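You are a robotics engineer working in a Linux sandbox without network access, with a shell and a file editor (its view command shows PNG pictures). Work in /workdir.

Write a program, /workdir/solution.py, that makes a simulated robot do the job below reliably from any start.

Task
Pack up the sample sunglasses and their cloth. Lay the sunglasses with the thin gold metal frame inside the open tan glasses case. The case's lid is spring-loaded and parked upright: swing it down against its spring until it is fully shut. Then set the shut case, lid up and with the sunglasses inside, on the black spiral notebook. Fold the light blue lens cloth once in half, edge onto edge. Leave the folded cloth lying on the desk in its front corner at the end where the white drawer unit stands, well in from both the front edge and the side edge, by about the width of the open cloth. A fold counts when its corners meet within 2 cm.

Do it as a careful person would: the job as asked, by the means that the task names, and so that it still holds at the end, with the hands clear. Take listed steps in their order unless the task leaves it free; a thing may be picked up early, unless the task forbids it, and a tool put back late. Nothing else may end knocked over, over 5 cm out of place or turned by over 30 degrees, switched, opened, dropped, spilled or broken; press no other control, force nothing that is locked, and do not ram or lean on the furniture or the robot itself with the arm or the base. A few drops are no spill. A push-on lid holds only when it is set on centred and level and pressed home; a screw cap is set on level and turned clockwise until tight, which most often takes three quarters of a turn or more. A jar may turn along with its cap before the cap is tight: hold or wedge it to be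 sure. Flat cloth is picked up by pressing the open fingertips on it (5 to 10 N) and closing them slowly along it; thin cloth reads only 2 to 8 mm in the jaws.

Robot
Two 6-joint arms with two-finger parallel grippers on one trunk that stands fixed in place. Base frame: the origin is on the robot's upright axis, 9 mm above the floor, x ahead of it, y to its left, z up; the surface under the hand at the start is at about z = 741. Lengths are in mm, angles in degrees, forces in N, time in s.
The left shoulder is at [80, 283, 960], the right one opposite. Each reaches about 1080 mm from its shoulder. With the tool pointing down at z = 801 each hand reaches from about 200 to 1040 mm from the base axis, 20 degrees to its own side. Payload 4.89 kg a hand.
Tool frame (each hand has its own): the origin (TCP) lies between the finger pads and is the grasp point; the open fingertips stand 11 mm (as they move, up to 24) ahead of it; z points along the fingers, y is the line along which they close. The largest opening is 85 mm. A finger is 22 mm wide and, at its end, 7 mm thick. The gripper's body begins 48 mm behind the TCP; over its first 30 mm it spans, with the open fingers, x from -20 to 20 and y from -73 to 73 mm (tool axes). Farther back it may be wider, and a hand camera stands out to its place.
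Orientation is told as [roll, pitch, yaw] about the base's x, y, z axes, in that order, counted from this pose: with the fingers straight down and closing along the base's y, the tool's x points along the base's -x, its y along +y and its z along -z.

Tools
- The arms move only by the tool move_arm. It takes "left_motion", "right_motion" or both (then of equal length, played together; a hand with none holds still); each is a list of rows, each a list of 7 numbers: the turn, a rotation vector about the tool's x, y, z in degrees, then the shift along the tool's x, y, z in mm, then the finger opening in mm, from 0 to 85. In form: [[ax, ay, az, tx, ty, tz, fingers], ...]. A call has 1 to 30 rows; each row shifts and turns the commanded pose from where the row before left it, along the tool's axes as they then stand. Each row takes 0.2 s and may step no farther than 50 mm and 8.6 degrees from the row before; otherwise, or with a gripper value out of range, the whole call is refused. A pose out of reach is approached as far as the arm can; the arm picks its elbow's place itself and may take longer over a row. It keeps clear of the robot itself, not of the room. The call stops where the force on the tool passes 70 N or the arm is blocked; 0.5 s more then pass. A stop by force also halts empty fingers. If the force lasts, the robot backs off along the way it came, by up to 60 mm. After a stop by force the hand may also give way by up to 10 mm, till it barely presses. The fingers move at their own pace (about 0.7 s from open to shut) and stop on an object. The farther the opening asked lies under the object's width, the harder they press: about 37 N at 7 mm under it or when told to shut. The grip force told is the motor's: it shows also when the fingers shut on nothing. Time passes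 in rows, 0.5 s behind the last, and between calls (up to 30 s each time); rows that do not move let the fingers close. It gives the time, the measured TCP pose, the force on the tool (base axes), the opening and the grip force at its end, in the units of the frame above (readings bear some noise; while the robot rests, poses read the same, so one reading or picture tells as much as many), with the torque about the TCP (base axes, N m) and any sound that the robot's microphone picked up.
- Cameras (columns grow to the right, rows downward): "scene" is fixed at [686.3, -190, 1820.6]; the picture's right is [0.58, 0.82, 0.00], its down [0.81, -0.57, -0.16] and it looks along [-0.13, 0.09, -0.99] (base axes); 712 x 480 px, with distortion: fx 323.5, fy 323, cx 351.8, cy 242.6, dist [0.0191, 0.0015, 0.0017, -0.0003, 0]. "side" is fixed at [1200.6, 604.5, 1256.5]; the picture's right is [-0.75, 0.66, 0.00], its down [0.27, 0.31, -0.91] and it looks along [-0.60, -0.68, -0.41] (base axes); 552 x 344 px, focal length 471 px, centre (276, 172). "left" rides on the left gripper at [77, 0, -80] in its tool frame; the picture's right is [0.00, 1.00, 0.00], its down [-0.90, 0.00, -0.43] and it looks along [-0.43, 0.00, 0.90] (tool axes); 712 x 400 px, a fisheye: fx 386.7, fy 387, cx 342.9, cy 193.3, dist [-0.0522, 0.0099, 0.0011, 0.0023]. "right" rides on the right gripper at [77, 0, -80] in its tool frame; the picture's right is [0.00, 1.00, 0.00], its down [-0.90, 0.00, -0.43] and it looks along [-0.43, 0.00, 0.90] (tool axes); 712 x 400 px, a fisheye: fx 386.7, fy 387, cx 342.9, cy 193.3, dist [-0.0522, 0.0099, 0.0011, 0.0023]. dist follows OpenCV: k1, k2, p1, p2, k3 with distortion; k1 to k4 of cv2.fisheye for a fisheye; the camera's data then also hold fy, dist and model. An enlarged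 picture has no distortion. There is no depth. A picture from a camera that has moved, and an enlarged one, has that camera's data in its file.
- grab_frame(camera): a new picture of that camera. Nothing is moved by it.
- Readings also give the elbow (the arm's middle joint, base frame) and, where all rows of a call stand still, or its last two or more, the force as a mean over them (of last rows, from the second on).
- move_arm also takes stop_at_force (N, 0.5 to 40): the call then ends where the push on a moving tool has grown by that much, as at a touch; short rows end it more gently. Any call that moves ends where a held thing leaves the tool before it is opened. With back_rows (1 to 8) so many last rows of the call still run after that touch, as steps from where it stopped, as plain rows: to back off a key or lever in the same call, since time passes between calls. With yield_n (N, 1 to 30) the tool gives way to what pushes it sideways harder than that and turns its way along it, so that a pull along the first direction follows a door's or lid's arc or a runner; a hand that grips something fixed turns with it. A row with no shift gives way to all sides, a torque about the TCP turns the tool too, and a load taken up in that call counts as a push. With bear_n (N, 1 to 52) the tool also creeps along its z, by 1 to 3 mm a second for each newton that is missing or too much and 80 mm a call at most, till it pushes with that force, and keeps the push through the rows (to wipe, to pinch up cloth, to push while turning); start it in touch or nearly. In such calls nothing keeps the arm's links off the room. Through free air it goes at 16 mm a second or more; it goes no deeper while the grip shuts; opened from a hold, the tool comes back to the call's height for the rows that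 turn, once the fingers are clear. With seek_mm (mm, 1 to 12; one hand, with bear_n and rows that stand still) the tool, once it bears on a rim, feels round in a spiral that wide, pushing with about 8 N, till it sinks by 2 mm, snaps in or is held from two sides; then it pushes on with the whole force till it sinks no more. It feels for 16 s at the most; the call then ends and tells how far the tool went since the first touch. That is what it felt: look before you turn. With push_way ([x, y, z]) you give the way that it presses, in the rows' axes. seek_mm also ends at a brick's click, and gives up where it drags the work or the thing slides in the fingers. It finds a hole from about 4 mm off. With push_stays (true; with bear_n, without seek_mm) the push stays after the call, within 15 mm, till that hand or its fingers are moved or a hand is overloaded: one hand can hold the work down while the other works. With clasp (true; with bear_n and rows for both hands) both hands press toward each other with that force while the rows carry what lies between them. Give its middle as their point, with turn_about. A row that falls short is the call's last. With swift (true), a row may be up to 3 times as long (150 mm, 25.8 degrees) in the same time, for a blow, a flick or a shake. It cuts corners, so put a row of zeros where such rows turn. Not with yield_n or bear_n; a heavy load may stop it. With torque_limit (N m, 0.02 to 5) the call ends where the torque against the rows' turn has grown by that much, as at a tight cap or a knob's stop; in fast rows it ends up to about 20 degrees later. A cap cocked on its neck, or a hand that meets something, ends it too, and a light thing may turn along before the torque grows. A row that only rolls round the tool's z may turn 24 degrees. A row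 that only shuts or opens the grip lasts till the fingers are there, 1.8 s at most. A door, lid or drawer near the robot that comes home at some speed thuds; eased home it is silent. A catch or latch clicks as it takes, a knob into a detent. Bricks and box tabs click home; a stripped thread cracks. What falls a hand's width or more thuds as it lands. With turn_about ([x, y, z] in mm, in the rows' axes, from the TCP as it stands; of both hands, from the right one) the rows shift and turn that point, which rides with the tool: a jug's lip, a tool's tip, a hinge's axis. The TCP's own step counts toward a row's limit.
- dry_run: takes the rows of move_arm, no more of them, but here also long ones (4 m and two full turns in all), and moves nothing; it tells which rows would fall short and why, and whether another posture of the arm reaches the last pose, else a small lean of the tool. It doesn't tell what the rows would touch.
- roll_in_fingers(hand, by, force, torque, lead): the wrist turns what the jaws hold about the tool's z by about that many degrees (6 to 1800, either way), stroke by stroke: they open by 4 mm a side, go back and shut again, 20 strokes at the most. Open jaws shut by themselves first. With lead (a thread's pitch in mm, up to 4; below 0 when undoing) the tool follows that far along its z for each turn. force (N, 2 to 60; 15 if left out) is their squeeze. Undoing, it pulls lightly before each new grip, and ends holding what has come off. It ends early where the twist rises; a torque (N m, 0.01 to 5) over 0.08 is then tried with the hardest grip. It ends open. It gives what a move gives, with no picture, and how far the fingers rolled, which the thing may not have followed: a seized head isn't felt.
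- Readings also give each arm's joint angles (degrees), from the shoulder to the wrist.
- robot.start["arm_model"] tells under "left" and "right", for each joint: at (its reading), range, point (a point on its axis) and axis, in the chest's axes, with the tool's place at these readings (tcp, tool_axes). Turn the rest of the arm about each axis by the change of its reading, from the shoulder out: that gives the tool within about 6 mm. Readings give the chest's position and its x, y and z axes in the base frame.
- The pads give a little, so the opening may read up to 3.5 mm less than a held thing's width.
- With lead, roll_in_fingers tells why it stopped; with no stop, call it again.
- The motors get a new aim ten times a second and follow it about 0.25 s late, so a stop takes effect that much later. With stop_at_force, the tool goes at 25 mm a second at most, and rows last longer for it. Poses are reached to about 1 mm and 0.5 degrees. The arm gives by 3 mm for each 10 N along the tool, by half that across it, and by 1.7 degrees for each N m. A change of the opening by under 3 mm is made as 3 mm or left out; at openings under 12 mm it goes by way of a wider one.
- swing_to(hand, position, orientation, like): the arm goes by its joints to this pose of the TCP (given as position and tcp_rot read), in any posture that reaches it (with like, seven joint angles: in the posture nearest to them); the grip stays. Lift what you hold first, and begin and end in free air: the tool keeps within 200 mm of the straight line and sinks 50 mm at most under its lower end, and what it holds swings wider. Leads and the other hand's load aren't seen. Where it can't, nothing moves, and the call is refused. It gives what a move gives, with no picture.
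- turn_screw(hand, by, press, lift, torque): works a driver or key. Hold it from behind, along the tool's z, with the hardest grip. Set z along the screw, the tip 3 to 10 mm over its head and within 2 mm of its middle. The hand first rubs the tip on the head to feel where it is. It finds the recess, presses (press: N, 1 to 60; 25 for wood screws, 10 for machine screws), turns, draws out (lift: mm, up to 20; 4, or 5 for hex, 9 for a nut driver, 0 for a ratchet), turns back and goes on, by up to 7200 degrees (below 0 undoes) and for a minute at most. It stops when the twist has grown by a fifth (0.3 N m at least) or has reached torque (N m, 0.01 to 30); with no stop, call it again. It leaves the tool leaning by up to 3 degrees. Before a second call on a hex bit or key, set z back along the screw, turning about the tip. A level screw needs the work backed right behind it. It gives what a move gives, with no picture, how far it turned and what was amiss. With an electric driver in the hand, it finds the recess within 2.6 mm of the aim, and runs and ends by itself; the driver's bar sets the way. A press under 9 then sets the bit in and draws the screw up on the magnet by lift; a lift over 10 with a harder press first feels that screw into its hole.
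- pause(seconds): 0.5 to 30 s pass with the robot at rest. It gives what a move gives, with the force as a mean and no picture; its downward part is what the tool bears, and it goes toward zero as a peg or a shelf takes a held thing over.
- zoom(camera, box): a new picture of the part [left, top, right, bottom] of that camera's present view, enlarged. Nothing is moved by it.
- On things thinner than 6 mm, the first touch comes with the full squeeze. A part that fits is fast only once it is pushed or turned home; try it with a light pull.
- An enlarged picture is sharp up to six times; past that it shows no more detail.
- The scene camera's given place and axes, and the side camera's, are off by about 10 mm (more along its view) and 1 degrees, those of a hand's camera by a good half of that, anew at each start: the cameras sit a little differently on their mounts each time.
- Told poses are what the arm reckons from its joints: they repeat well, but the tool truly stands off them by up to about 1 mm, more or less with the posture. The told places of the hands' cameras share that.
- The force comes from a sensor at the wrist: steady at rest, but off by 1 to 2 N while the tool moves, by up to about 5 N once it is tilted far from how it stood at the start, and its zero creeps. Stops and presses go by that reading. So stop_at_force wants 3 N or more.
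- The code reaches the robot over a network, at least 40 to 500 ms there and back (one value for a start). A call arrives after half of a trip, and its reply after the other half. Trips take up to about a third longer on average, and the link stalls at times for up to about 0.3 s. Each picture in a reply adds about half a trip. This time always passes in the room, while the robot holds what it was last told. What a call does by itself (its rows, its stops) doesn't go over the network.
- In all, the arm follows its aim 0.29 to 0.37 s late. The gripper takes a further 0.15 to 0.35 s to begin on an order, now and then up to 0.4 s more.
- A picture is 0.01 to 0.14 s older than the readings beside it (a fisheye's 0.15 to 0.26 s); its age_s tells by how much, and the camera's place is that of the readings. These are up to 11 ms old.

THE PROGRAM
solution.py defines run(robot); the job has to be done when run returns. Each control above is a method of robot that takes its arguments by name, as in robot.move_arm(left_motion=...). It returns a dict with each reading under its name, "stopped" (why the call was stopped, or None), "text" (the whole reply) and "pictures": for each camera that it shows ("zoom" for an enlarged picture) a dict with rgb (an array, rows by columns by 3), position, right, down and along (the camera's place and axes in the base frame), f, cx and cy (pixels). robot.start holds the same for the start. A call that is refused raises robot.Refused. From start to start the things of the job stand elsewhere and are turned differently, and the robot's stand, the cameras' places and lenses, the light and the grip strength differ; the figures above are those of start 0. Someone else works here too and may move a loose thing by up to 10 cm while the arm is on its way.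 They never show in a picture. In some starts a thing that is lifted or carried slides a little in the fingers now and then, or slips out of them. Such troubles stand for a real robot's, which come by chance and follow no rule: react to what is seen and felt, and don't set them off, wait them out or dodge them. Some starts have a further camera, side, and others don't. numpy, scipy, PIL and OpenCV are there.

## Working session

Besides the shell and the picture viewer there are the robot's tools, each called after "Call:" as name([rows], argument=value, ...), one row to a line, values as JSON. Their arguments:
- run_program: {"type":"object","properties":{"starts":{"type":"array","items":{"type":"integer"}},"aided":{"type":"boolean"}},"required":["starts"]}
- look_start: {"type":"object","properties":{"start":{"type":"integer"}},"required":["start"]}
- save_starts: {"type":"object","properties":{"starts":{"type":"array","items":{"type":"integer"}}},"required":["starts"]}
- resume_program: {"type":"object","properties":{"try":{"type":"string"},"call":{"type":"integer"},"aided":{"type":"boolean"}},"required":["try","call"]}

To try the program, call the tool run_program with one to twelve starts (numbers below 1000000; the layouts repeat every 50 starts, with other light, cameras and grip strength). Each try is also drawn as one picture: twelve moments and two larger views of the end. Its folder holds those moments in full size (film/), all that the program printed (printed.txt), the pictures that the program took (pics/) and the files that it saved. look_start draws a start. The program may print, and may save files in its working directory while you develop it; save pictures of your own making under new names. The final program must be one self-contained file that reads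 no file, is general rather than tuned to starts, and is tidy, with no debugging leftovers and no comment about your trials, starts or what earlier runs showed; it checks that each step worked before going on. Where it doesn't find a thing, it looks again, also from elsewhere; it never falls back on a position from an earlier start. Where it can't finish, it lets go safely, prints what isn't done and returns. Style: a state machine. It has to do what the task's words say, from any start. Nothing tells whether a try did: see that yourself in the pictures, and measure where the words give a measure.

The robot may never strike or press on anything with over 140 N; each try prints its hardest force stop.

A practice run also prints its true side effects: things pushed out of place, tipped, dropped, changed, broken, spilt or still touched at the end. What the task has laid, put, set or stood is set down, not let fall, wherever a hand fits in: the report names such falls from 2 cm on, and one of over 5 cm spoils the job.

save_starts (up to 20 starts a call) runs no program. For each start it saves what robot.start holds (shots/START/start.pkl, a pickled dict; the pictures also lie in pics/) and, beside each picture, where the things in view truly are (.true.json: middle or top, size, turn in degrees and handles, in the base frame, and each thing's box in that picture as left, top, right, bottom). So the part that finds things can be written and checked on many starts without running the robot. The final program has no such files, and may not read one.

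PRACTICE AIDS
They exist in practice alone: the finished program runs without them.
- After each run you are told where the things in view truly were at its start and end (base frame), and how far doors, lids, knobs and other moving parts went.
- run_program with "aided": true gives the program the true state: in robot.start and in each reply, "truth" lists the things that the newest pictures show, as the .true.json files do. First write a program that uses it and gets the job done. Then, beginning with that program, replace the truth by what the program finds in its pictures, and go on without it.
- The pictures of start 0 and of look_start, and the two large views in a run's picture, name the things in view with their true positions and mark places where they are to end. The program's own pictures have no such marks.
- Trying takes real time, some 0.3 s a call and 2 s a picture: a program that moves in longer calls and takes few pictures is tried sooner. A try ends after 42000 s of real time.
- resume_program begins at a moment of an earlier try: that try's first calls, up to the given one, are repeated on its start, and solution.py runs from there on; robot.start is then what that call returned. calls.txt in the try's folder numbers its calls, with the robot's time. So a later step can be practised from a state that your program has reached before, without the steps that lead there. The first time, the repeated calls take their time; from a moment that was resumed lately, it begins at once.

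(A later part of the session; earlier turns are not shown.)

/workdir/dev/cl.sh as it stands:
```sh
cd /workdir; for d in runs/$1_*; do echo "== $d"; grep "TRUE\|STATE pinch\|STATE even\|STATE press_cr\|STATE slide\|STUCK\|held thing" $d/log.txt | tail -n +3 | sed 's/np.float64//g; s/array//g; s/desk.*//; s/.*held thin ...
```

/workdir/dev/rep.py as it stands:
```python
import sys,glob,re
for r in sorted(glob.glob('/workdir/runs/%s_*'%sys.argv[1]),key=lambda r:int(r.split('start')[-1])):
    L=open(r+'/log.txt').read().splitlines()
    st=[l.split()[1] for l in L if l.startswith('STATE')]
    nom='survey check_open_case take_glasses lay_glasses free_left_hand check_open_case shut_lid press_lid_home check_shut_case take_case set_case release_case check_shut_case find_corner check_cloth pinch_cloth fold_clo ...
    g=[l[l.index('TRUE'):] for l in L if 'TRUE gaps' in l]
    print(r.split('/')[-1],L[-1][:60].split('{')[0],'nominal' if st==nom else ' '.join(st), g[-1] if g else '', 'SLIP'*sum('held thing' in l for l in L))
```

Call:
run_program(starts=[1015,2022,3024,4028,5032,6034,7000,8011,9036,10019])

```text
start 1015: the program ran to its end; ended at 201 s after 101 calls; force stops 0; side effects: none; picture: runs/037_start1015/film.png
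truly, at the start (base frame, mm): gold sunglasses middle [370.0, 271.0, 762.0], turned 38.0 degrees; tan case top [522.0, 223.0, 748.0], turned -125.0 degrees; tan case lid middle [572.0, 188.0, 804.0], turned to 100.0 degrees (shut 0.0, open 100.0); tan glasses case middle [522.0, 223.0, 757.0], turned -125.0 degrees; notebook middle [514.0, -37.0, 752.0], turned -109.0 degrees; lens cloth middle [460.0, -224.0, 746.0], its own corners [[388.0, -145.0, 746.0], [382.0, -295.0, 746.0], [531.0, -302.0, 746.0], [538.0, -152.0, 746.0]], 100% lying open; desk right corner top [459.0, -229.0, 746.0], turned -97.0 degrees; caliper slide middle [663.0, -183.0, 749.0], slid to 0.0 (shut 0.0, open 150.0); eraser middle [678.0, -78.0, 752.0], turned -27.0 degrees; caliper middle [652.0, -250.0, 748.0], turned -97.0 degrees; black felt pen middle [934.0, 390.0, 751.0], turned -55.0 degrees; ruler roller middle [881.0, 153.0, 755.0], turned to 0.1 degrees (shut 0.0, open 360.0); rolling ruler middle [900.0, 161.0, 756.0], turned -67.0 degrees; sunglasses sketch middle [932.0, 493.0, 746.0], its own corners [[763.0, 545.0, 746.0], [840.0, 343.0, 746.0], [1101.0, 442.0, 746.0], [1025.0, 644.0, 746.0]], 100% lying open; black felt pen cap middle [750.0, 63.0, 752.0], turned -127.0 degrees; sports frame study sheet middle [958.0, 197.0, 746.0], its own corners [[827.0, 316.0, 747.0], [810.0, 101.0, 746.0], [1089.0, 79.0, 746.0], [1106.0, 294.0, 746.0]], 100% lying open
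truly, at the end (base frame, mm): gold sunglasses middle [511.0, -43.0, 777.0], turned -13.0 degrees; tan case top [512.0, -37.0, 761.0], turned 161.0 degrees; tan case lid middle [512.0, -37.0, 796.0], turned to -0.0 degrees (shut 0.0, open 100.0); tan glasses case middle [512.0, -37.0, 770.0], turned 161.0 degrees; notebook middle [514.0, -37.0, 752.0], turned -109.0 degrees; lens cloth middle [457.0, -223.0, 748.0], its own corners [[497.0, -153.0, 746.0], [489.0, -296.0, 746.0], [489.0, -300.0, 746.0], [497.0, -150.0, 746.0]], 52% lying open; desk right corner top [459.0, -229.0, 746.0], turned -97.0 degrees; caliper middle [652.0, -250.0, 748.0], turned -97.0 degrees; caliper slide middle [663.0, -183.0, 749.0], slid to 0.0 (shut 0.0, open 150.0)
truly, parts that move: tan case lid turns from 0 (shut) to 100 (open) degrees: 100 at the start, -0 to 100 on the way, -0 at the end; caliper slide slides from 0 (shut) to 150 (open) mm: 0 at the start, 0 to 0 on the way, 0 at the end; ruler roller turns from 0 (shut) to 360 (open) degrees: 0.1 at the start, 0.1 to 0.1 on the way, 0.1 at the end; gold sunglasses outer arm turns from 0 (shut) to 86 (open) degrees: 1.2 at the start, 1.2 to 1.5 on the way, 1.2 at the end; gold sunglasses inner arm turns from 0 (shut) to 86 (open) degrees: -0 at the start, -0 to -0 on the way, -0 at the end

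start 2022: the program ran to its end; ended at 204 s after 101 calls; force stops 0; side effects: none; picture: runs/037_start2022/film.png
truly, at the start (base frame, mm): gold sunglasses middle [376.0, 379.0, 771.0], turned -95.0 degrees; tan case top [514.0, 268.0, 757.0], turned -136.0 degrees; tan case lid middle [556.0, 224.0, 813.0], turned to 100.0 degrees (shut 0.0, open 100.0); tan glasses case middle [514.0, 268.0, 766.0], turned -136.0 degrees; notebook middle [461.0, 70.0, 761.0], turned -103.0 degrees; lens cloth middle [457.0, -161.0, 755.0], its own corners [[378.0, -91.0, 755.0], [386.0, -240.0, 755.0], [536.0, -232.0, 755.0], [528.0, -82.0, 755.0]], 100% lying open; desk right corner top [457.0, -166.0, 755.0], turned -91.0 degrees; caliper middle [651.0, -168.0, 757.0], turned -91.0 degrees; gold sunglasses inner arm middle [389.0, 391.0, 762.0], turned to -0.0 degrees (shut 0.0, open 86.0); caliper slide middle [655.0, -101.0, 758.0], slid to 0.0 (shut 0.0, open 150.0); gold sunglasses outer arm middle [389.0, 366.0, 757.0], turned to 1.2 degrees (shut 0.0, open 86.0); eraser middle [660.0, 5.0, 761.0], turned -21.0 degrees; black felt pen cap middle [717.0, 153.0, 761.0], turned -121.0 degrees
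truly, at the end (base frame, mm): gold sunglasses middle [459.0, 65.0, 787.0], turned 167.0 degrees; tan case top [458.0, 68.0, 770.0], turned 167.0 degrees; tan case lid middle [458.0, 68.0, 805.0], turned to -0.0 degrees (shut 0.0, open 100.0); tan glasses case middle [458.0, 68.0, 779.0], turned 167.0 degrees; notebook middle [461.0, 70.0, 761.0], turned -103.0 degrees; lens cloth middle [453.0, -163.0, 757.0], its own corners [[483.0, -89.0, 756.0], [495.0, -231.0, 756.0], [496.0, -235.0, 755.0], [483.0, -85.0, 755.0]], 53% lying open; desk right corner top [457.0, -166.0, 755.0], turned -91.0 degrees; caliper middle [651.0, -168.0, 757.0], turned -91.0 degrees; gold sunglasses inner arm middle [469.0, 51.0, 778.0], turned to -0.0 degrees (shut 0.0, open 86.0); gold sunglasses outer arm middle [444.0, 54.0, 773.0], turned to 1.3 degrees (shut 0.0, open 86.0)
truly, parts that move: tan case lid turns from 0 (shut) to 100 (open) degrees: 100 at the start, -0 to 100 on the way, -0 at the end; gold sunglasses inner arm turns from 0 (shut) to 86 (open) degrees: -0 at the start, -0 to -0 on the way, -0 at the end; caliper slide slides from 0 (shut) to 150 (open) mm: 0 at the start, 0 to 0 on the way, 0 at the end; gold sunglasses outer arm turns from 0 (shut) to 86 (open) degrees: 1.2 at the start, 1.2 to 1.5 on the way, 1.3 at the end; ruler roller turns from 0 (shut) to 360 (open) degrees: 0.1 at the start, 0.1 to 0.1 on the way, 0.1 at the end

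start 3024: the program ran to its end; ended at 222 s after 103 calls; force stops 0; side effects: none; picture: runs/037_start3024/film.png
truly, at the start (base frame, mm): gold sunglasses middle [349.0, 160.0, 764.0], turned 110.0 degrees; tan case top [511.0, 351.0, 750.0], turned -140.0 degrees; tan case lid middle [550.0, 304.0, 806.0], turned to 100.0 degrees (shut 0.0, open 100.0); tan glasses case middle [511.0, 351.0, 758.0], turned -140.0 degrees; notebook middle [543.0, 111.0, 754.0], turned -174.0 degrees; lens cloth middle [542.0, -87.0, 748.0], its own corners [[455.0, -27.0, 748.0], [482.0, -174.0, 748.0], [629.0, -147.0, 748.0], [602.0, 0.0, 748.0]], 100% lying open; desk right corner top [543.0, -92.0, 747.0], turned -84.0 degrees; caliper middle [735.0, -69.0, 750.0], turned -84.0 degrees; caliper slide middle [730.0, -2.0, 751.0], slid to 0.0 (shut 0.0, open 150.0); eraser middle [722.0, 104.0, 754.0], turned -14.0 degrees
truly, at the end (base frame, mm): gold sunglasses middle [547.0, 109.0, 779.0], turned -81.0 degrees; tan case top [543.0, 109.0, 763.0], turned -84.0 degrees; tan case lid middle [543.0, 109.0, 797.0], turned to -0.0 degrees (shut 0.0, open 100.0); tan glasses case middle [543.0, 109.0, 771.0], turned -84.0 degrees; notebook middle [543.0, 111.0, 754.0], turned -174.0 degrees; lens cloth middle [532.0, -90.0, 749.0], its own corners [[553.0, -12.0, 748.0], [583.0, -151.0, 748.0], [584.0, -155.0, 748.0], [552.0, -9.0, 748.0]], 53% lying open; desk right corner top [543.0, -92.0, 747.0], turned -84.0 degrees; gold sunglasses outer arm middle [563.0, 99.0, 765.0], turned to 1.3 degrees (shut 0.0, open 86.0); black felt pen cap middle [760.0, 258.0, 754.0], turned -114.0 degrees
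truly, parts that move: tan case lid turns from 0 (shut) to 100 (open) degrees: 100 at the start, -0 to 100 on the way, -0 at the end; caliper slide slides from 0 (shut) to 150 (open) mm: 0 at the start, 0 to 0 on the way, 0 at the end; gold sunglasses outer arm turns from 0 (shut) to 86 (open) degrees: 1.2 at the start, 1.2 to 1.7 on the way, 1.3 at the end; gold sunglasses inner arm turns from 0 (shut) to 86 (open) degrees: -0 at the start, -0 to 0.1 on the way, -0 at the end; ruler roller turns from 0 (shut) to 360 (open) degrees: 0.1 at the start, 0.1 to 0.1 on the way, 0.1 at the end

start 4028: the program ran to its end; ended at 222 s after 104 calls; force stops 0; side effects: none; picture: runs/037_start4028/film.png
truly, at the start (base frame, mm): gold sunglasses middle [289.0, 281.0, 760.0], turned 130.0 degrees; tan case top [502.0, 211.0, 746.0], turned -111.0 degrees; tan case lid middle [559.0, 190.0, 802.0], turned to 100.0 degrees (shut 0.0, open 100.0); tan glasses case middle [502.0, 211.0, 755.0], turned -111.0 degrees; notebook middle [337.0, -31.0, 750.0], turned -89.0 degrees; lens cloth middle [450.0, -227.0, 744.0], its own corners [[368.0, -160.0, 744.0], [384.0, -309.0, 744.0], [533.0, -294.0, 744.0], [517.0, -144.0, 744.0]], 100% lying open; desk right corner top [451.0, -232.0, 744.0], turned -88.0 degrees; caliper middle [644.0, -224.0, 746.0], turned -88.0 degrees; caliper slide middle [645.0, -156.0, 747.0], slid to 0.0 (shut 0.0, open 150.0); eraser middle [644.0, -50.0, 750.0], turned -18.0 degrees; black felt pen middle [827.0, 451.0, 749.0], turned -46.0 degrees; sunglasses sketch middle [810.0, 553.0, 744.0], its own corners [[636.0, 578.0, 744.0], [742.0, 390.0, 744.0], [985.0, 527.0, 744.0], [879.0, 715.0, 744.0]], 100% lying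 open; glass cleaner spray trigger middle [1086.0, -290.0, 969.0], turned to -0.0 degrees (shut 0.0, open 20.0); ruler roller middle [810.0, 209.0, 753.0], turned to 0.1 degrees (shut 0.0, open 360.0); rolling ruler middle [828.0, 219.0, 754.0], turned -59.0 degrees
truly, at the end (base frame, mm): gold sunglasses middle [332.0, -34.0, 775.0], turned -174.0 degrees; tan case top [335.0, -31.0, 759.0], turned -179.0 degrees; tan case lid middle [335.0, -31.0, 794.0], turned to -0.0 degrees (shut 0.0, open 100.0); tan glasses case middle [335.0, -31.0, 768.0], turned -179.0 degrees; notebook middle [337.0, -31.0, 750.0], turned -89.0 degrees; lens cloth middle [446.0, -228.0, 746.0], its own corners [[472.0, -152.0, 744.0], [491.0, -293.0, 744.0], [492.0, -297.0, 744.0], [471.0, -148.0, 744.0]], 52% lying open; desk right corner top [451.0, -232.0, 744.0], turned -88.0 degrees; caliper middle [644.0, -224.0, 746.0], turned -88.0 degrees; caliper slide middle [645.0, -156.0, 747.0], slid to 0.0 (shut 0.0, open 150.0)
truly, parts that move: tan case lid turns from 0 (shut) to 100 (open) degrees: 100 at the start, -0 to 100 on the way, -0 at the end; caliper slide slides from 0 (shut) to 150 (open) mm: 0 at the start, 0 to 0 on the way, 0 at the end; glass cleaner spray trigger turns from 0 (shut) to 20 (open) degrees: -0 at the start, -0 to -0 on the way, -0 at the end; ruler roller turns from 0 (shut) to 360 (open) degrees: 0.1 at the start, 0.1 to 0.1 on the way, 0.1 at the end; gold sunglasses inner arm turns from 0 (shut) to 86 (open) degrees: -0 at the start, -0 to -0 on the way, -0 at the end; gold sunglasses outer arm turns from 0 (shut) to 86 (open) degrees: 1.2 at the start, 1.1 to 1.5 on the way, 1.2 at the end

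start 5032: the program ran to its end; ended at 235 s after 125 calls; force stops 0; side effects: none; picture: runs/037_start5032/film.png
truly, at the start (base frame, mm): gold sunglasses middle [373.0, 508.0, 765.0], turned -158.0 degrees; tan case top [536.0, 288.0, 752.0], turned -135.0 degrees; tan case lid middle [579.0, 245.0, 807.0], turned to 100.0 degrees (shut 0.0, open 100.0); tan glasses case middle [536.0, 288.0, 760.0], turned -135.0 degrees; notebook middle [465.0, 74.0, 756.0], turned -6.0 degrees; lens cloth middle [486.0, -142.0, 749.0], its own corners [[406.0, -73.0, 749.0], [417.0, -223.0, 749.0], [566.0, -212.0, 750.0], [556.0, -62.0, 749.0]], 100% lying open; desk right corner top [486.0, -147.0, 749.0], turned -90.0 degrees; gold sunglasses inner arm middle [389.0, 502.0, 757.0], turned to -0.0 degrees (shut 0.0, open 86.0); gold sunglasses outer arm middle [367.0, 490.0, 752.0], turned to 1.2 degrees (shut 0.0, open 86.0); eraser middle [686.0, 28.0, 755.0], turned -20.0 degrees; caliper slide middle [683.0, -78.0, 752.0], slid to 0.0 (shut 0.0, open 150.0); caliper middle [680.0, -146.0, 752.0], turned -90.0 degrees; black felt pen middle [886.0, 522.0, 755.0], turned -48.0 degrees; sunglasses sketch middle [873.0, 625.0, 749.0], its own corners [[699.0, 656.0, 749.0], [798.0, 464.0, 749.0], [1046.0, 593.0, 749.0], [947.0, 785.0, 750.0]], 100% lying open; black felt pen cap middle [741.0, 176.0, 756.0], turned -120.0 degrees
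truly, at the end (base frame, mm): gold sunglasses middle [476.0, 67.0, 783.0], turned -99.0 degrees; tan case top [467.0, 70.0, 765.0], turned -96.0 degrees; tan case lid middle [467.0, 70.0, 799.0], turned to 0.0 degrees (shut 0.0, open 100.0); tan glasses case middle [467.0, 70.0, 773.0], turned -96.0 degrees; notebook middle [465.0, 74.0, 756.0], turned -6.0 degrees; lens cloth middle [481.0, -144.0, 751.0], its own corners [[510.0, -69.0, 750.0], [524.0, -211.0, 750.0], [524.0, -215.0, 749.0], [510.0, -66.0, 749.0]], 52% lying open; desk right corner top [486.0, -147.0, 749.0], turned -90.0 degrees
truly, parts that move: tan case lid turns from 0 (shut) to 100 (open) degrees: 100 at the start, -0 to 100 on the way, 0 at the end; gold sunglasses inner arm turns from 0 (shut) to 86 (open) degrees: -0 at the start, -0 to -0 on the way, -0 at the end; gold sunglasses outer arm turns from 0 (shut) to 86 (open) degrees: 1.2 at the start, 0.9 to 1.5 on the way, 1.5 at the end; caliper slide slides from 0 (shut) to 150 (open) mm: 0 at the start, 0 to 0 on the way, 0 at the end; ruler roller turns from 0 (shut) to 360 (open) degrees: 0.1 at the start, 0.1 to 0.1 on the way, 0.1 at the end

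start 6034: the program ran to its end; ended at 310 s after 147 calls; force stops 0; side effects: none; picture: runs/037_start6034/film.png
truly, at the start (base frame, mm): gold sunglasses middle [348.0, 376.0, 763.0], turned -121.0 degrees; tan case top [528.0, 498.0, 749.0], turned -137.0 degrees; tan case lid middle [569.0, 453.0, 805.0], turned to 100.0 degrees (shut 0.0, open 100.0); tan glasses case middle [528.0, 498.0, 758.0], turned -137.0 degrees; notebook middle [476.0, 107.0, 753.0], turned -81.0 degrees; lens cloth middle [539.0, -106.0, 747.0], its own corners [[453.0, -44.0, 747.0], [477.0, -192.0, 747.0], [625.0, -167.0, 747.0], [600.0, -19.0, 747.0]], 100% lying open; desk right corner top [539.0, -111.0, 747.0], turned -85.0 degrees; gold sunglasses inner arm middle [364.0, 382.0, 754.0], turned to -0.0 degrees (shut 0.0, open 86.0); gold sunglasses outer arm middle [353.0, 359.0, 749.0], turned to 1.2 degrees (shut 0.0, open 86.0); eraser middle [722.0, 83.0, 753.0], turned -15.0 degrees; caliper slide middle [729.0, -24.0, 750.0], slid to 0.0 (shut 0.0, open 150.0); caliper middle [732.0, -91.0, 749.0], turned -85.0 degrees; black felt pen cap middle [763.0, 235.0, 753.0], turned -115.0 degrees
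truly, at the end (base frame, mm): gold sunglasses middle [471.0, 106.0, 767.0], turned -161.0 degrees; tan case top [474.0, 105.0, 762.0], turned -171.0 degrees; tan case lid middle [474.0, 105.0, 797.0], turned to -0.0 degrees (shut 0.0, open 100.0); tan glasses case middle [474.0, 105.0, 771.0], turned -171.0 degrees; notebook middle [476.0, 107.0, 753.0], turned -81.0 degrees; lens cloth middle [532.0, -107.0, 749.0], its own corners [[555.0, -30.0, 747.0], [581.0, -171.0, 748.0], [582.0, -172.0, 747.0], [550.0, -26.0, 747.0]], 52% lying open; desk right corner top [539.0, -111.0, 747.0], turned -85.0 degrees; gold sunglasses inner arm middle [480.0, 117.0, 779.0], turned to -0.0 degrees (shut 0.0, open 86.0); gold sunglasses outer arm middle [457.0, 110.0, 784.0], turned to 1.3 degrees (shut 0.0, open 86.0); black felt pen cap middle [763.0, 235.0, 753.0], turned -115.0 degrees
truly, parts that move: tan case lid turns from 0 (shut) to 100 (open) degrees: 100 at the start, -0 to 100 on the way, -0 at the end; gold sunglasses inner arm turns from 0 (shut) to 86 (open) degrees: -0 at the start, -0 to 0.3 on the way, -0 at the end; gold sunglasses outer arm turns from 0 (shut) to 86 (open) degrees: 1.2 at the start, 0.8 to 2.3 on the way, 1.3 at the end; caliper slide slides from 0 (shut) to 150 (open) mm: 0 at the start, 0 to 0 on the way, 0 at the end; ruler roller turns from 0 (shut) to 360 (open) degrees: 0.1 at the start, 0.1 to 0.1 on the way, 0.1 at the end

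start 7000: the program ran to its end; ended at 257 s after 130 calls; force stops 0; side effects: tan case tipped; picture: runs/037_start7000/film.png
truly, at the start (base frame, mm): gold sunglasses middle [586.0, 128.0, 762.0], turned 158.0 degrees; tan case top [567.0, 251.0, 748.0], turned -165.0 degrees; tan case lid middle [583.0, 192.0, 804.0], turned to 100.0 degrees (shut 0.0, open 100.0); tan glasses case middle [567.0, 251.0, 757.0], turned -165.0 degrees; notebook middle [522.0, -20.0, 752.0], turned 80.0 degrees; lens cloth middle [508.0, -211.0, 746.0], its own corners [[432.0, -138.0, 746.0], [435.0, -288.0, 746.0], [585.0, -284.0, 746.0], [581.0, -134.0, 746.0]], 100% lying open; desk right corner top [508.0, -216.0, 746.0], turned -92.0 degrees; gold sunglasses outer arm middle [570.0, 120.0, 749.0], turned to 1.2 degrees (shut 0.0, open 86.0); caliper slide middle [708.0, -156.0, 749.0], slid to 0.0 (shut 0.0, open 150.0); gold sunglasses inner arm middle [594.0, 113.0, 753.0], turned to -0.0 degrees (shut 0.0, open 86.0); caliper middle [702.0, -223.0, 748.0], turned -92.0 degrees; eraser middle [716.0, -50.0, 752.0], turned -22.0 degrees; black felt pen cap middle [778.0, 96.0, 753.0], turned -123.0 degrees; ruler roller middle [902.0, 195.0, 755.0], turned to 0.1 degrees (shut 0.0, open 360.0)
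truly, at the end (base frame, mm): gold sunglasses middle [548.0, 321.0, 765.0], turned 177.0 degrees; tan case top [551.0, 304.0, 786.0], turned 174.0 degrees; tan case lid middle [551.0, 304.0, 751.0], turned to -0.0 degrees (shut 0.0, open 100.0); tan glasses case middle [551.0, 304.0, 777.0], turned 174.0 degrees; notebook middle [522.0, -20.0, 752.0], turned 80.0 degrees; lens cloth middle [508.0, -211.0, 746.0], its own corners [[432.0, -138.0, 746.0], [435.0, -288.0, 746.0], [585.0, -284.0, 746.0], [581.0, -134.0, 746.0]], 100% lying open; desk right corner top [508.0, -216.0, 746.0], turned -92.0 degrees; caliper middle [702.0, -223.0, 748.0], turned -92.0 degrees; sunglasses sketch middle [929.0, 538.0, 746.0], its own corners [[757.0, 577.0, 746.0], [847.0, 381.0, 746.0], [1101.0, 498.0, 746.0], [1010.0, 694.0, 746.0]], 100% lying open; gold sunglasses inner arm middle [560.0, 309.0, 756.0], turned to -0.0 degrees (shut 0.0, open 86.0)
truly, parts that move: tan case lid turns from 0 (shut) to 100 (open) degrees: 100 at the start, -0 to 100 on the way, -0 at the end; gold sunglasses outer arm turns from 0 (shut) to 86 (open) degrees: 1.2 at the start, 0.9 to 1.4 on the way, 1.2 at the end; caliper slide slides from 0 (shut) to 150 (open) mm: 0 at the start, 0 to 0 on the way, 0 at the end; gold sunglasses inner arm turns from 0 (shut) to 86 (open) degrees: -0 at the start, -0 to -0 on the way, -0 at the end; ruler roller turns from 0 (shut) to 360 (open) degrees: 0.1 at the start, 0.1 to 0.1 on the way, 0.1 at the end
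Stopped because no picture shows the open case. Not done: shut the lid; set the case on the notebook; fold the cloth and leave it in the desk's corner.

start 8011: the program ran to its end; ended at 219 s after 111 calls; force stops 0; side effects: none; picture: runs/037_start8011/film.png
truly, at the start (base frame, mm): gold sunglasses middle [321.0, 493.0, 775.0], turned -10.0 degrees; tan case top [495.0, 395.0, 762.0], turned -103.0 degrees; tan case lid middle [554.0, 381.0, 817.0], turned to 100.0 degrees (shut 0.0, open 100.0); tan glasses case middle [495.0, 395.0, 770.0], turned -103.0 degrees; notebook middle [438.0, 131.0, 766.0], turned 35.0 degrees; lens cloth middle [517.0, -76.0, 759.0], its own corners [[430.0, -16.0, 759.0], [457.0, -164.0, 759.0], [605.0, -136.0, 759.0], [577.0, 12.0, 759.0]], 100% lying open; desk right corner top [518.0, -81.0, 759.0], turned -83.0 degrees; caliper slide middle [705.0, 10.0, 762.0], slid to 0.0 (shut 0.0, open 150.0); caliper middle [710.0, -58.0, 762.0], turned -83.0 degrees; eraser middle [696.0, 116.0, 765.0], turned -13.0 degrees; gold sunglasses outer arm middle [335.0, 504.0, 762.0], turned to 1.2 degrees (shut 0.0, open 86.0); gold sunglasses inner arm middle [310.0, 506.0, 767.0], turned to -0.0 degrees (shut 0.0, open 86.0); black felt pen cap middle [734.0, 269.0, 766.0], turned -114.0 degrees
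truly, at the end (base frame, mm): gold sunglasses middle [434.0, 129.0, 791.0], turned -52.0 degrees; tan case top [438.0, 134.0, 775.0], turned 125.0 degrees; tan case lid middle [438.0, 134.0, 809.0], turned to -0.0 degrees (shut 0.0, open 100.0); tan glasses case middle [438.0, 134.0, 783.0], turned 125.0 degrees; notebook middle [438.0, 131.0, 766.0], turned 35.0 degrees; lens cloth middle [507.0, -78.0, 761.0], its own corners [[529.0, 0.0, 760.0], [556.0, -142.0, 767.0], [557.0, -145.0, 759.0], [528.0, 3.0, 759.0]], 53% lying open; desk right corner top [518.0, -81.0, 759.0], turned -83.0 degrees; gold sunglasses inner arm middle [435.0, 146.0, 782.0], turned to -0.0 degrees (shut 0.0, open 86.0); gold sunglasses outer arm middle [453.0, 128.0, 777.0], turned to 1.3 degrees (shut 0.0, open 86.0); black felt pen cap middle [734.0, 269.0, 766.0], turned -114.0 degrees
truly, parts that move: tan case lid turns from 0 (shut) to 100 (open) degrees: 100 at the start, -0 to 100 on the way, -0 at the end; caliper slide slides from 0 (shut) to 150 (open) mm: 0 at the start, 0 to 0 on the way, 0 at the end; gold sunglasses outer arm turns from 0 (shut) to 86 (open) degrees: 1.2 at the start, 1.2 to 1.5 on the way, 1.3 at the end; gold sunglasses inner arm turns from 0 (shut) to 86 (open) degrees: -0 at the start, -0 to 0.1 on the way, -0 at the end; ruler roller turns from 0 (shut) to 360 (open) degrees: 0.1 at the start, 0.1 to 0.1 on the way, 0.1 at the end

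start 9036: the program ran to its end; ended at 199 s after 101 calls; force stops 0; side effects: none; picture: runs/037_start9036/film.png
truly, at the start (base frame, mm): gold sunglasses middle [501.0, 256.0, 774.0], turned 83.0 degrees; tan case top [491.0, 419.0, 760.0], turned -159.0 degrees; tan case lid middle [512.0, 362.0, 816.0], turned to 100.0 degrees (shut 0.0, open 100.0); tan glasses case middle [491.0, 419.0, 769.0], turned -159.0 degrees; notebook middle [470.0, 53.0, 764.0], turned 79.0 degrees; lens cloth middle [458.0, -189.0, 758.0], its own corners [[375.0, -123.0, 758.0], [391.0, -272.0, 758.0], [540.0, -255.0, 758.0], [524.0, -106.0, 758.0]], 100% lying open; desk right corner top [458.0, -194.0, 758.0], turned -88.0 degrees; eraser middle [651.0, -11.0, 764.0], turned -18.0 degrees; caliper slide middle [652.0, -118.0, 761.0], slid to 0.0 (shut 0.0, open 150.0); caliper middle [652.0, -185.0, 760.0], turned -88.0 degrees; gold sunglasses outer arm middle [489.0, 270.0, 760.0], turned to 1.2 degrees (shut 0.0, open 86.0); black felt pen cap middle [700.0, 139.0, 764.0], turned -118.0 degrees; gold sunglasses inner arm middle [488.0, 245.0, 765.0], turned to -0.0 degrees (shut 0.0, open 86.0); black felt pen middle [832.0, 490.0, 763.0], turned -46.0 degrees
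truly, at the end (base frame, mm): gold sunglasses middle [469.0, 50.0, 790.0], turned -10.0 degrees; tan case top [469.0, 54.0, 773.0], turned 169.0 degrees; tan case lid middle [469.0, 54.0, 808.0], turned to -0.0 degrees (shut 0.0, open 100.0); tan glasses case middle [469.0, 54.0, 782.0], turned 169.0 degrees; notebook middle [470.0, 53.0, 764.0], turned 79.0 degrees; lens cloth middle [451.0, -191.0, 760.0], its own corners [[478.0, -114.0, 758.0], [498.0, -256.0, 758.0], [498.0, -260.0, 758.0], [477.0, -112.0, 758.0]], 53% lying open; desk right corner top [458.0, -194.0, 758.0], turned -88.0 degrees; caliper middle [652.0, -185.0, 760.0], turned -88.0 degrees; caliper slide middle [652.0, -118.0, 761.0], slid to 0.0 (shut 0.0, open 150.0)
truly, parts that move: tan case lid turns from 0 (shut) to 100 (open) degrees: 100 at the start, -0 to 100 on the way, -0 at the end; caliper slide slides from 0 (shut) to 150 (open) mm: 0 at the start, 0 to 0 on the way, 0 at the end; gold sunglasses outer arm turns from 0 (shut) to 86 (open) degrees: 1.2 at the start, 1.1 to 1.5 on the way, 1.3 at the end; gold sunglasses inner arm turns from 0 (shut) to 86 (open) degrees: -0 at the start, -0 to -0 on the way, -0 at the end; ruler roller turns from 0 (shut) to 360 (open) degrees: 0.1 at the start, 0.1 to 0.1 on the way, 0.1 at the end

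start 10019: the program ran to its end; ended at 223 s after 101 calls; force stops 0; side effects: none; picture: runs/037_start10019/film.png
truly, at the start (base frame, mm): gold sunglasses middle [438.0, 250.0, 760.0], turned -73.0 degrees; tan case top [595.0, 317.0, 747.0], turned -158.0 degrees; tan case lid middle [618.0, 260.0, 802.0], turned to 100.0 degrees (shut 0.0, open 100.0); tan glasses case middle [595.0, 317.0, 755.0], turned -158.0 degrees; notebook middle [423.0, -25.0, 751.0], turned 122.0 degrees; lens cloth middle [501.0, -237.0, 744.0], its own corners [[426.0, -163.0, 744.0], [427.0, -313.0, 744.0], [577.0, -312.0, 744.0], [576.0, -162.0, 744.0]], 100% lying open; desk right corner top [501.0, -242.0, 744.0], turned -94.0 degrees; gold sunglasses inner arm middle [445.0, 266.0, 752.0], turned to -0.0 degrees (shut 0.0, open 86.0); caliper slide middle [702.0, -187.0, 747.0], slid to 0.0 (shut 0.0, open 150.0); gold sunglasses outer arm middle [455.0, 243.0, 747.0], turned to 1.2 degrees (shut 0.0, open 86.0); eraser middle [712.0, -81.0, 750.0], turned -24.0 degrees; caliper middle [695.0, -254.0, 747.0], turned -94.0 degrees; black felt pen middle [944.0, 399.0, 750.0], turned -52.0 degrees; sunglasses sketch middle [938.0, 502.0, 744.0], its own corners [[767.0, 545.0, 744.0], [853.0, 347.0, 744.0], [1109.0, 459.0, 744.0], [1023.0, 657.0, 744.0]], 100% lying open; ruler roller middle [903.0, 160.0, 753.0], turned to 0.1 degrees (shut 0.0, open 360.0); black felt pen cap middle [777.0, 63.0, 751.0], turned -124.0 degrees
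truly, at the end (base frame, mm): gold sunglasses middle [425.0, -24.0, 776.0], turned 34.0 degrees; tan case top [422.0, -23.0, 760.0], turned -148.0 degrees; tan case lid middle [422.0, -23.0, 794.0], turned to -0.0 degrees (shut 0.0, open 100.0); tan glasses case middle [422.0, -23.0, 768.0], turned -148.0 degrees; notebook middle [423.0, -25.0, 751.0], turned 122.0 degrees; lens cloth middle [493.0, -239.0, 746.0], its own corners [[526.0, -165.0, 745.0], [533.0, -308.0, 744.0], [532.0, -313.0, 744.0], [526.0, -163.0, 744.0]], 52% lying open; desk right corner top [501.0, -242.0, 744.0], turned -94.0 degrees; caliper middle [695.0, -254.0, 747.0], turned -94.0 degrees; caliper slide middle [702.0, -187.0, 747.0], slid to 0.0 (shut 0.0, open 150.0)
truly, parts that move: tan case lid turns from 0 (shut) to 100 (open) degrees: 100 at the start, -0 to 100 on the way, -0 at the end; gold sunglasses inner arm turns from 0 (shut) to 86 (open) degrees: -0 at the start, -0 to -0 on the way, -0 at the end; caliper slide slides from 0 (shut) to 150 (open) mm: 0 at the start, 0 to 0 on the way, 0 at the end; gold sunglasses outer arm turns from 0 (shut) to 86 (open) degrees: 1.2 at the start, 1.2 to 1.5 on the way, 1.3 at the end; ruler roller turns from 0 (shut) to 360 (open) degrees: 0.1 at the start, 0.1 to 0.1 on the way, 0.1 at the end
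```

```bash
cd /workdir && python3 dev/rep.py 037
```

```text
037_start1015 END 201.3  nominal  
037_start2022 END 204.2  nominal  
037_start3024 END 222.0  nominal  
037_start4028 END 222.2  nominal  
037_start5032 END 234.7  survey check_open_case take_glasses lay_glasses free_left_hand check_open_case take_glasses lay_glasses free_left_hand check_open_case shut_lid press_lid_home check_shut_case take_case set_case release_case check_shut_case find_corner check_cloth pinch_cloth fold_cloth release_cloth check_cloth check_corners check_shut_case  SLIP
037_start6034 END 309.5  survey check_open_case take_glasses lay_glasses free_left_hand check_open_case take_glasses lay_glasses free_left_hand check_open_case take_glasses lay_glasses free_left_hand check_open_case shut_lid press_lid_home check_shut_case take_case set_case release_case check_shut_case find_corner check_cloth pinch_cloth fold_cloth release_cloth check_cloth check_corners check_shut_case  SLIPSLIP
037_start7000   256.9 r [479.4, -400.7, 1050.8] [-0.2, -0.1, -0.2] F [0.0, survey check_open_case take_glasses free_left_hand check_open_case take_glasses free_left_hand check_open_case take_glasses lay_glasses free_left_hand check_open_case take_glasses lay_glasses free_left_hand check_open_case shut_lid check_open_case  
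037_start8011 END 219.3  survey check_open_case take_glasses lay_glasses free_left_hand check_open_case shut_lid press_lid_home check_shut_case take_case set_case release_case check_shut_case find_corner check_cloth pinch_cloth fold_cloth release_cloth check_cloth check_corners check_cloth check_corners check_shut_case  
037_start9036 END 198.6  nominal  
037_start10019 END 222.8  nominal  
```

```bash
cd /workdir && grep -v "   pic" runs/037_start7000/log.txt | sed 's/np.float64//g; s/stopped in row/STOP/; s/(left hand).*tool changed.*//' | cut -c1-150 | sed -n 12,128p
```

```text
   find open case [567.9 251.2 746.5] -164.7 score 0.97 
   find notebook [522.6 -14.6 746.5] 170.4 score 0.97 
STATE check_open_case desk 746.5 None 
  34.4 l [617.8, 251.5, 966.2] [0.0, 17.0, 0.0] F [0.2, -0.2, -1.5] open 85.1 0.0  
   find open case [567.6 250.9 746.5] -164.7 score 1.00 
STATE take_glasses desk 746.5 100 
  37.3 l [461.1, 339.9, 1087.5] [0.0, 17.0, 0.0] F [0.1, -0.1, -1.6] open 85.1 0.1  
   find gold sunglasses None
  40.5 l [460.3, 90.1, 1087.2] [0.1, 17.0, 0.0] F [0.0, -0.3, -1.3] open 85.1 0.1  
   find gold sunglasses [585.3 129.1 746.5] 158.2 score 0.53 
  43.4 l [635.9, 129.3, 967.3] [0.0, 17.0, 0.0] F [0.1, -0.3, -1.4] open 85.1 0.2  
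   find gold sunglasses [586.3 128.9 746.5] 158.3 score 0.97 
  46.9 l [622.9, 114.2, 897.0] [0.0, 11.9, -21.6] F [0.2, -0.7, -0.9] open 54.3 0.0  
   find gold sunglasses [586.2 128.7 746.5] 158.4 score 0.96 
  52.0 l [622.6, 114.2, 811.9] [0.0, 11.9, -21.6] F [0.2, -0.5, -0.3] open 54.3 0.1 {'stop_at_force': 6} 
   find gold sunglasses [586.  128.4 746.5] 158.3 score 0.95 
  53.6 l [623.8, 113.6, 812.3] [0.0, 11.9, -21.6] F [0.4, -0.4, -0.7] open 54.3 0.0  
  59.6 l [614.2, 117.7, 767.8] [0.0, 12.3, -21.6] F [-0.2, -0.3, -0.4] open 54.3 0.0 {'stop_at_force': 3} STOP 26 
   cal (array([ 2.1, -0.4,  7.7,  0.4, -0.1, -0.3]), (746.7232308161844), 242) true z None
   cal (array([-6.3,  2.8,  7.9,  0.1, -0.1,  0.3]), (746.7224525843708), 232) true z None
  62.0 l [615.1, 115.9, 773.2] [0.0, 11.8, -21.6] F [0.5, -0.6, -1.2] open 54.3 0.1  
  69.2 l [615.2, 116.0, 773.3] [0.0, 11.8, -21.6] F [0.6, -0.4, -0.9] open 35.5 5.6  
  71.3 l [614.9, 116.4, 808.7] [0.0, 11.8, -21.6] F [0.0, -0.8, -1.4] open 35.5 5.0  
STATE free_left_hand desk 746.7 100 
  73.3 l [614.9, 116.4, 808.7] [0.0, 11.8, -21.6] F [0.3, -0.4, -1.1] open 45.6 0.2  
  75.4 l [621.9, 113.5, 843.0] [0.0, 11.8, -21.6] F [0.1, -0.4, -1.2] open 45.6 0.1  
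  76.8 l [631.9, 109.7, 891.9] [0.0, 11.8, -21.6] F [0.2, -0.4, -1.2] open 45.6 0.1  
STATE check_open_case desk 746.7 100 
  78.0 l [631.6, 109.8, 896.9] [0.0, 11.8, -21.6] F [0.3, -0.2, -1.2] open 45.6 0.1  
  80.0 l [617.9, 250.8, 967.1] [-0.1, 17.0, -0.2] F [0.3, -0.2, -1.3] open 85.1 0.0  
   find open case [567.7 251.2 746.7] -164.8 score 1.00 
   frame None None
STATE take_glasses desk 746.7 100 
  82.5 l [636.3, 129.0, 967.0] [0.1, 17.1, 0.3] F [0.1, -0.3, -1.3] open 85.1 0.0  
   find gold sunglasses [594.3 136.8 746.7] 148.6 score 0.97 
  86.1 l [627.7, 116.6, 897.5] [0.0, 12.1, -31.5] F [0.5, -0.4, -0.9] open 54.3 0.1  
   find gold sunglasses [594.  137.  746.7] 148.5 score 0.99 
  91.3 l [628.6, 116.2, 812.5] [0.0, 12.1, -31.5] F [0.7, -0.5, -0.9] open 54.3 0.2 {'stop_at_force': 6} 
   find gold sunglasses [594.1 136.5 746.7] 148.6 score 0.91 
  92.8 l [628.1, 115.6, 811.4] [0.0, 12.1, -31.5] F [0.6, -0.5, -0.9] open 54.3 0.1  
  98.4 l [619.7, 120.5, 768.0] [0.0, 12.1, -31.4] F [0.5, -0.7, -0.3] open 54.3 0.6 {'stop_at_force': 3} STOP 24 
  99.7 l [621.1, 119.6, 772.9] [0.0, 11.6, -31.4] F [0.1, -0.5, -0.8] open 54.3 0.1  
  106.9 l [621.1, 119.6, 773.1] [0.0, 11.6, -31.5] F [0.6, -0.3, -0.5] open 35.5 5.8  
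  108.9 l [621.8, 120.0, 809.0] [0.0, 11.6, -31.4] F [0.1, -1.0, -1.3] open 35.5 5.0  
STATE free_left_hand desk 746.7 100 
  111.0 l [621.8, 120.0, 809.0] [0.0, 11.6, -31.4] F [0.3, -0.8, -1.6] open 45.6 0.1  
  113.0 l [627.3, 116.7, 843.7] [0.0, 11.6, -31.4] F [0.3, -0.4, -1.0] open 45.6 0.1  
  114.5 l [636.6, 111.1, 892.3] [0.0, 11.5, -31.4] F [0.6, -0.7, -1.2] open 45.6 0.1  
STATE check_open_case desk 746.7 100 
  115.5 l [636.2, 111.3, 897.2] [0.0, 11.6, -31.4] F [0.4, -0.7, -0.7] open 45.6 0.0  
  117.7 l [618.0, 251.3, 967.4] [0.0, 17.2, -0.1] F [0.3, -0.4, -1.2] open 85.1 0.0  
   find open case [567.9 250.8 746.7] -164.7 score 1.00 
   frame None None
STATE take_glasses desk 746.7 100 
  120.1 l [645.5, 136.4, 967.2] [0.0, 16.8, -0.1] F [0.2, -0.1, -1.3] open 85.1 0.1  
   find gold sunglasses [614.2 146.7 746.7] 143.0 score 0.89 
  123.9 l [645.8, 123.7, 898.0] [0.2, 12.1, -36.7] F [0.4, -0.9, -0.9] open 54.3 0.1  
   find gold sunglasses [614.2 146.8 746.7] 142.8 score 0.94 
  129.0 l [645.6, 121.8, 811.9] [-0.4, 12.1, -37.3] F [0.4, -1.0, -0.8] open 54.3 0.1 {'stop_at_force': 6} 
   find gold sunglasses [614.2 146.7 746.7] 142.8 score 0.95 
  130.6 l [646.1, 122.9, 812.3] [0.2, 12.1, -37.2] F [0.3, -0.6, -1.1] open 54.3 0.0  
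  136.6 l [638.2, 128.6, 768.0] [0.1, 12.1, -37.2] F [0.9, -0.5, -0.5] open 54.3 0.1 {'stop_at_force': 3} STOP 26 
  137.9 l [638.9, 127.9, 772.8] [-0.3, 11.6, -37.3] F [0.9, -0.6, -1.0] open 54.3 0.1  
  145.1 l [639.0, 128.0, 772.9] [-0.3, 11.6, -37.3] F [0.9, -0.6, -1.0] open 35.5 5.4  
  147.2 l [638.9, 127.8, 809.1] [-0.3, 11.9, -37.3] F [1.0, -0.7, -1.4] open 35.1 5.4  
STATE lay_glasses desk 746.7 100 Hold(yaw=(-37.02262959356045), roll=0, pitch=12, lens=1, away=-1)
  151.2 l [602.7, 269.9, 810.0] [-10.0, 11.9, 15.0] F [-1.0, 0.4, -0.2] open 35.5 4.9  
STATE free_left_hand desk 746.7 100 
  153.4 l [602.7, 269.9, 810.1] [-9.9, 11.9, 15.5] F [-0.7, 0.7, 0.0] open 45.6 0.1  
  155.4 l [607.6, 277.3, 844.2] [-10.0, 11.8, 15.5] F [-0.9, 0.5, -0.5] open 45.6 0.1  
  156.9 l [615.3, 289.0, 892.2] [-10.0, 11.8, 15.5] F [-0.9, 0.6, -0.6] open 45.6 0.1  
STATE check_open_case desk 746.7 100 
  157.9 l [615.7, 288.6, 897.4] [-9.9, 11.8, 15.5] F [-0.6, 1.0, -0.7] open 45.6 0.1  
  159.8 l [617.9, 250.5, 967.2] [-0.2, 16.9, 0.0] F [-0.1, -0.2, -1.3] open 85.1 0.0  
   find open case [545.2 278.6 746.7] -13.0 score 0.88 
   frame ('[575.5 247.  746.7] 17.3 score 0.00 ', array([144.2,  24.1]), array([95.9, 65.4])) None
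STATE take_glasses desk 746.7 100 
  161.7 l [624.3, 256.2, 967.2] [-0.2, 16.9, -0.5] F [-0.5, -0.5, -1.1] open 85.1 0.1  
   find gold sunglasses None
   frame ('[573.5 251.2 746.7] 28.2 score 0.00 ', array([145.1,  33.6]), array([94.2, 65.5])) None
  165.5 l [554.7, 225.2, 898.6] [16.4, -0.2, 28.4] F [1.3, -1.1, -0.8] open 54.3 0.0  
  170.2 l [555.1, 224.5, 814.1] [16.1, 0.3, 28.4] F [0.8, -1.3, -0.8] open 54.3 0.1 {'stop_at_force': 6} 
  171.2 l [555.0, 224.6, 814.3] [15.7, 0.0, 28.4] F [1.0, -1.3, -1.0] open 54.3 0.0  
  174.3 l [551.9, 230.0, 792.8] [16.4, -0.1, 27.9] F [1.6, -1.2, -0.9] open 54.3 0.0 {'stop_at_force': 3} 
  175.3 l [551.8, 230.1, 792.9] [15.7, 0.0, 28.4] F [1.1, -1.2, -1.2] open 54.3 0.0  
  178.0 l [552.6, 229.7, 793.2] [15.8, 0.0, 28.4] F [0.9, -0.7, 0.1] open 32.5 0.6  
  184.4 l [552.6, 229.6, 793.7] [15.9, 0.1, 28.3] F [1.4, -0.8, 0.6] open 30.0 4.0  
  186.5 l [552.7, 229.5, 794.1] [16.0, 0.1, 28.3] F [1.0, -1.2, 1.9] open 29.3 19.2  
  188.6 l [552.0, 229.7, 829.0] [15.9, 0.1, 28.3] F [1.4, -1.4, -1.5] open 27.2 20.3  
STATE lay_glasses desk 746.7 100 Hold(yaw=(28.237459182739258), roll=16, pitch=0, lens=-1, away=1)
  191.7 l [513.8, 269.6, 832.4] [13.2, -0.1, -12.9] F [1.4, -0.9, -0.4] open 27.2 19.6  
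   fit 66 moved [ 0.4 -7.4] 5.4 score 0.93
  193.1 l [513.8, 260.4, 829.3] [12.8, 0.0, -7.8] F [1.1, -0.7, -0.3] open 27.2 19.8  
  198.3 l [514.6, 268.5, 791.8] [12.8, 0.0, -7.3] F [1.3, -1.1, 1.1] open 26.8 19.6 {'stop_at_force': 3} STOP 21 
STATE free_left_hand desk 746.7 100 
  200.3 l [514.6, 268.5, 791.9] [12.8, 0.0, -7.3] F [0.9, -1.0, -0.1] open 36.9 0.1  
  202.4 l [514.0, 261.2, 826.2] [12.8, 0.0, -7.3] F [0.8, -0.9, -0.4] open 36.9 0.0  
  203.8 l [511.7, 249.9, 874.6] [12.8, 0.0, -7.3] F [0.7, -1.1, -0.8] open 36.9 0.1  
STATE check_open_case desk 746.7 100 
  204.9 l [512.1, 250.1, 896.9] [12.8, 0.0, -7.3] F [1.3, -1.0, -0.4] open 36.9 0.0  
  206.9 l [593.8, 270.5, 967.7] [0.2, 17.0, -0.2] F [0.0, -0.4, -1.5] open 85.1 0.0  
   find open case [544.8 271.4 746.7] -7.6 score 0.99 
   frame ('[547.4 270.9 746.7] 177.3 score 0.00 ', array([143.3,  40. ]), array([74.7, 22.2])) None
STATE shut_lid desk 746.7 98 
  211.3 l [553.2, 332.7, 895.7] [0.0, 0.1, 82.3] F [0.1, 0.3, 0.3] open 40.5 0.1  
   fit 124 moved [0.3 0.9] 0.0 score 0.78
  213.0 l [553.9, 333.8, 880.2] [-0.1, 0.1, 82.7] F [0.0, -0.4, -0.2] open 40.5 0.1  
  215.6 l [553.3, 334.4, 865.4] [0.0, 0.1, 82.7] F [0.3, -0.1, 1.0] open 40.5 0.1 {'stop_at_force': 3} STOP 10 
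  222.1 l [544.5, 266.1, 857.5] [0.0, -0.1, 82.2] F [0.1, -0.4, 1.0] open 40.5 0.0 {'bear_n': 5} 
  227.6 l [542.4, 248.2, 801.8] [0.0, -0.1, 82.2] F [0.3, 0.4, 0.6] open 40.5 0.1 {'stop_at_force': 8} 
      SOUND ['click'] True
STATE check_open_case desk 746.7 98 
  229.2 l [541.6, 248.0, 896.4] [0.0, -0.1, 82.2] F [0.1, 0.1, -0.5] open 40.5 0.1  
  232.9 l [595.9, 272.4, 968.3] [-0.1, 16.8, 0.1] F [-0.1, -0.1, -1.4] open 85.1 0.1  
   find open case None
  235.6 l [460.5, 339.5, 1087.7] [0.1, 17.2, 0.2] F [0.4, -0.5, -1.0] open 85.1 0.1  
   find open case None
```

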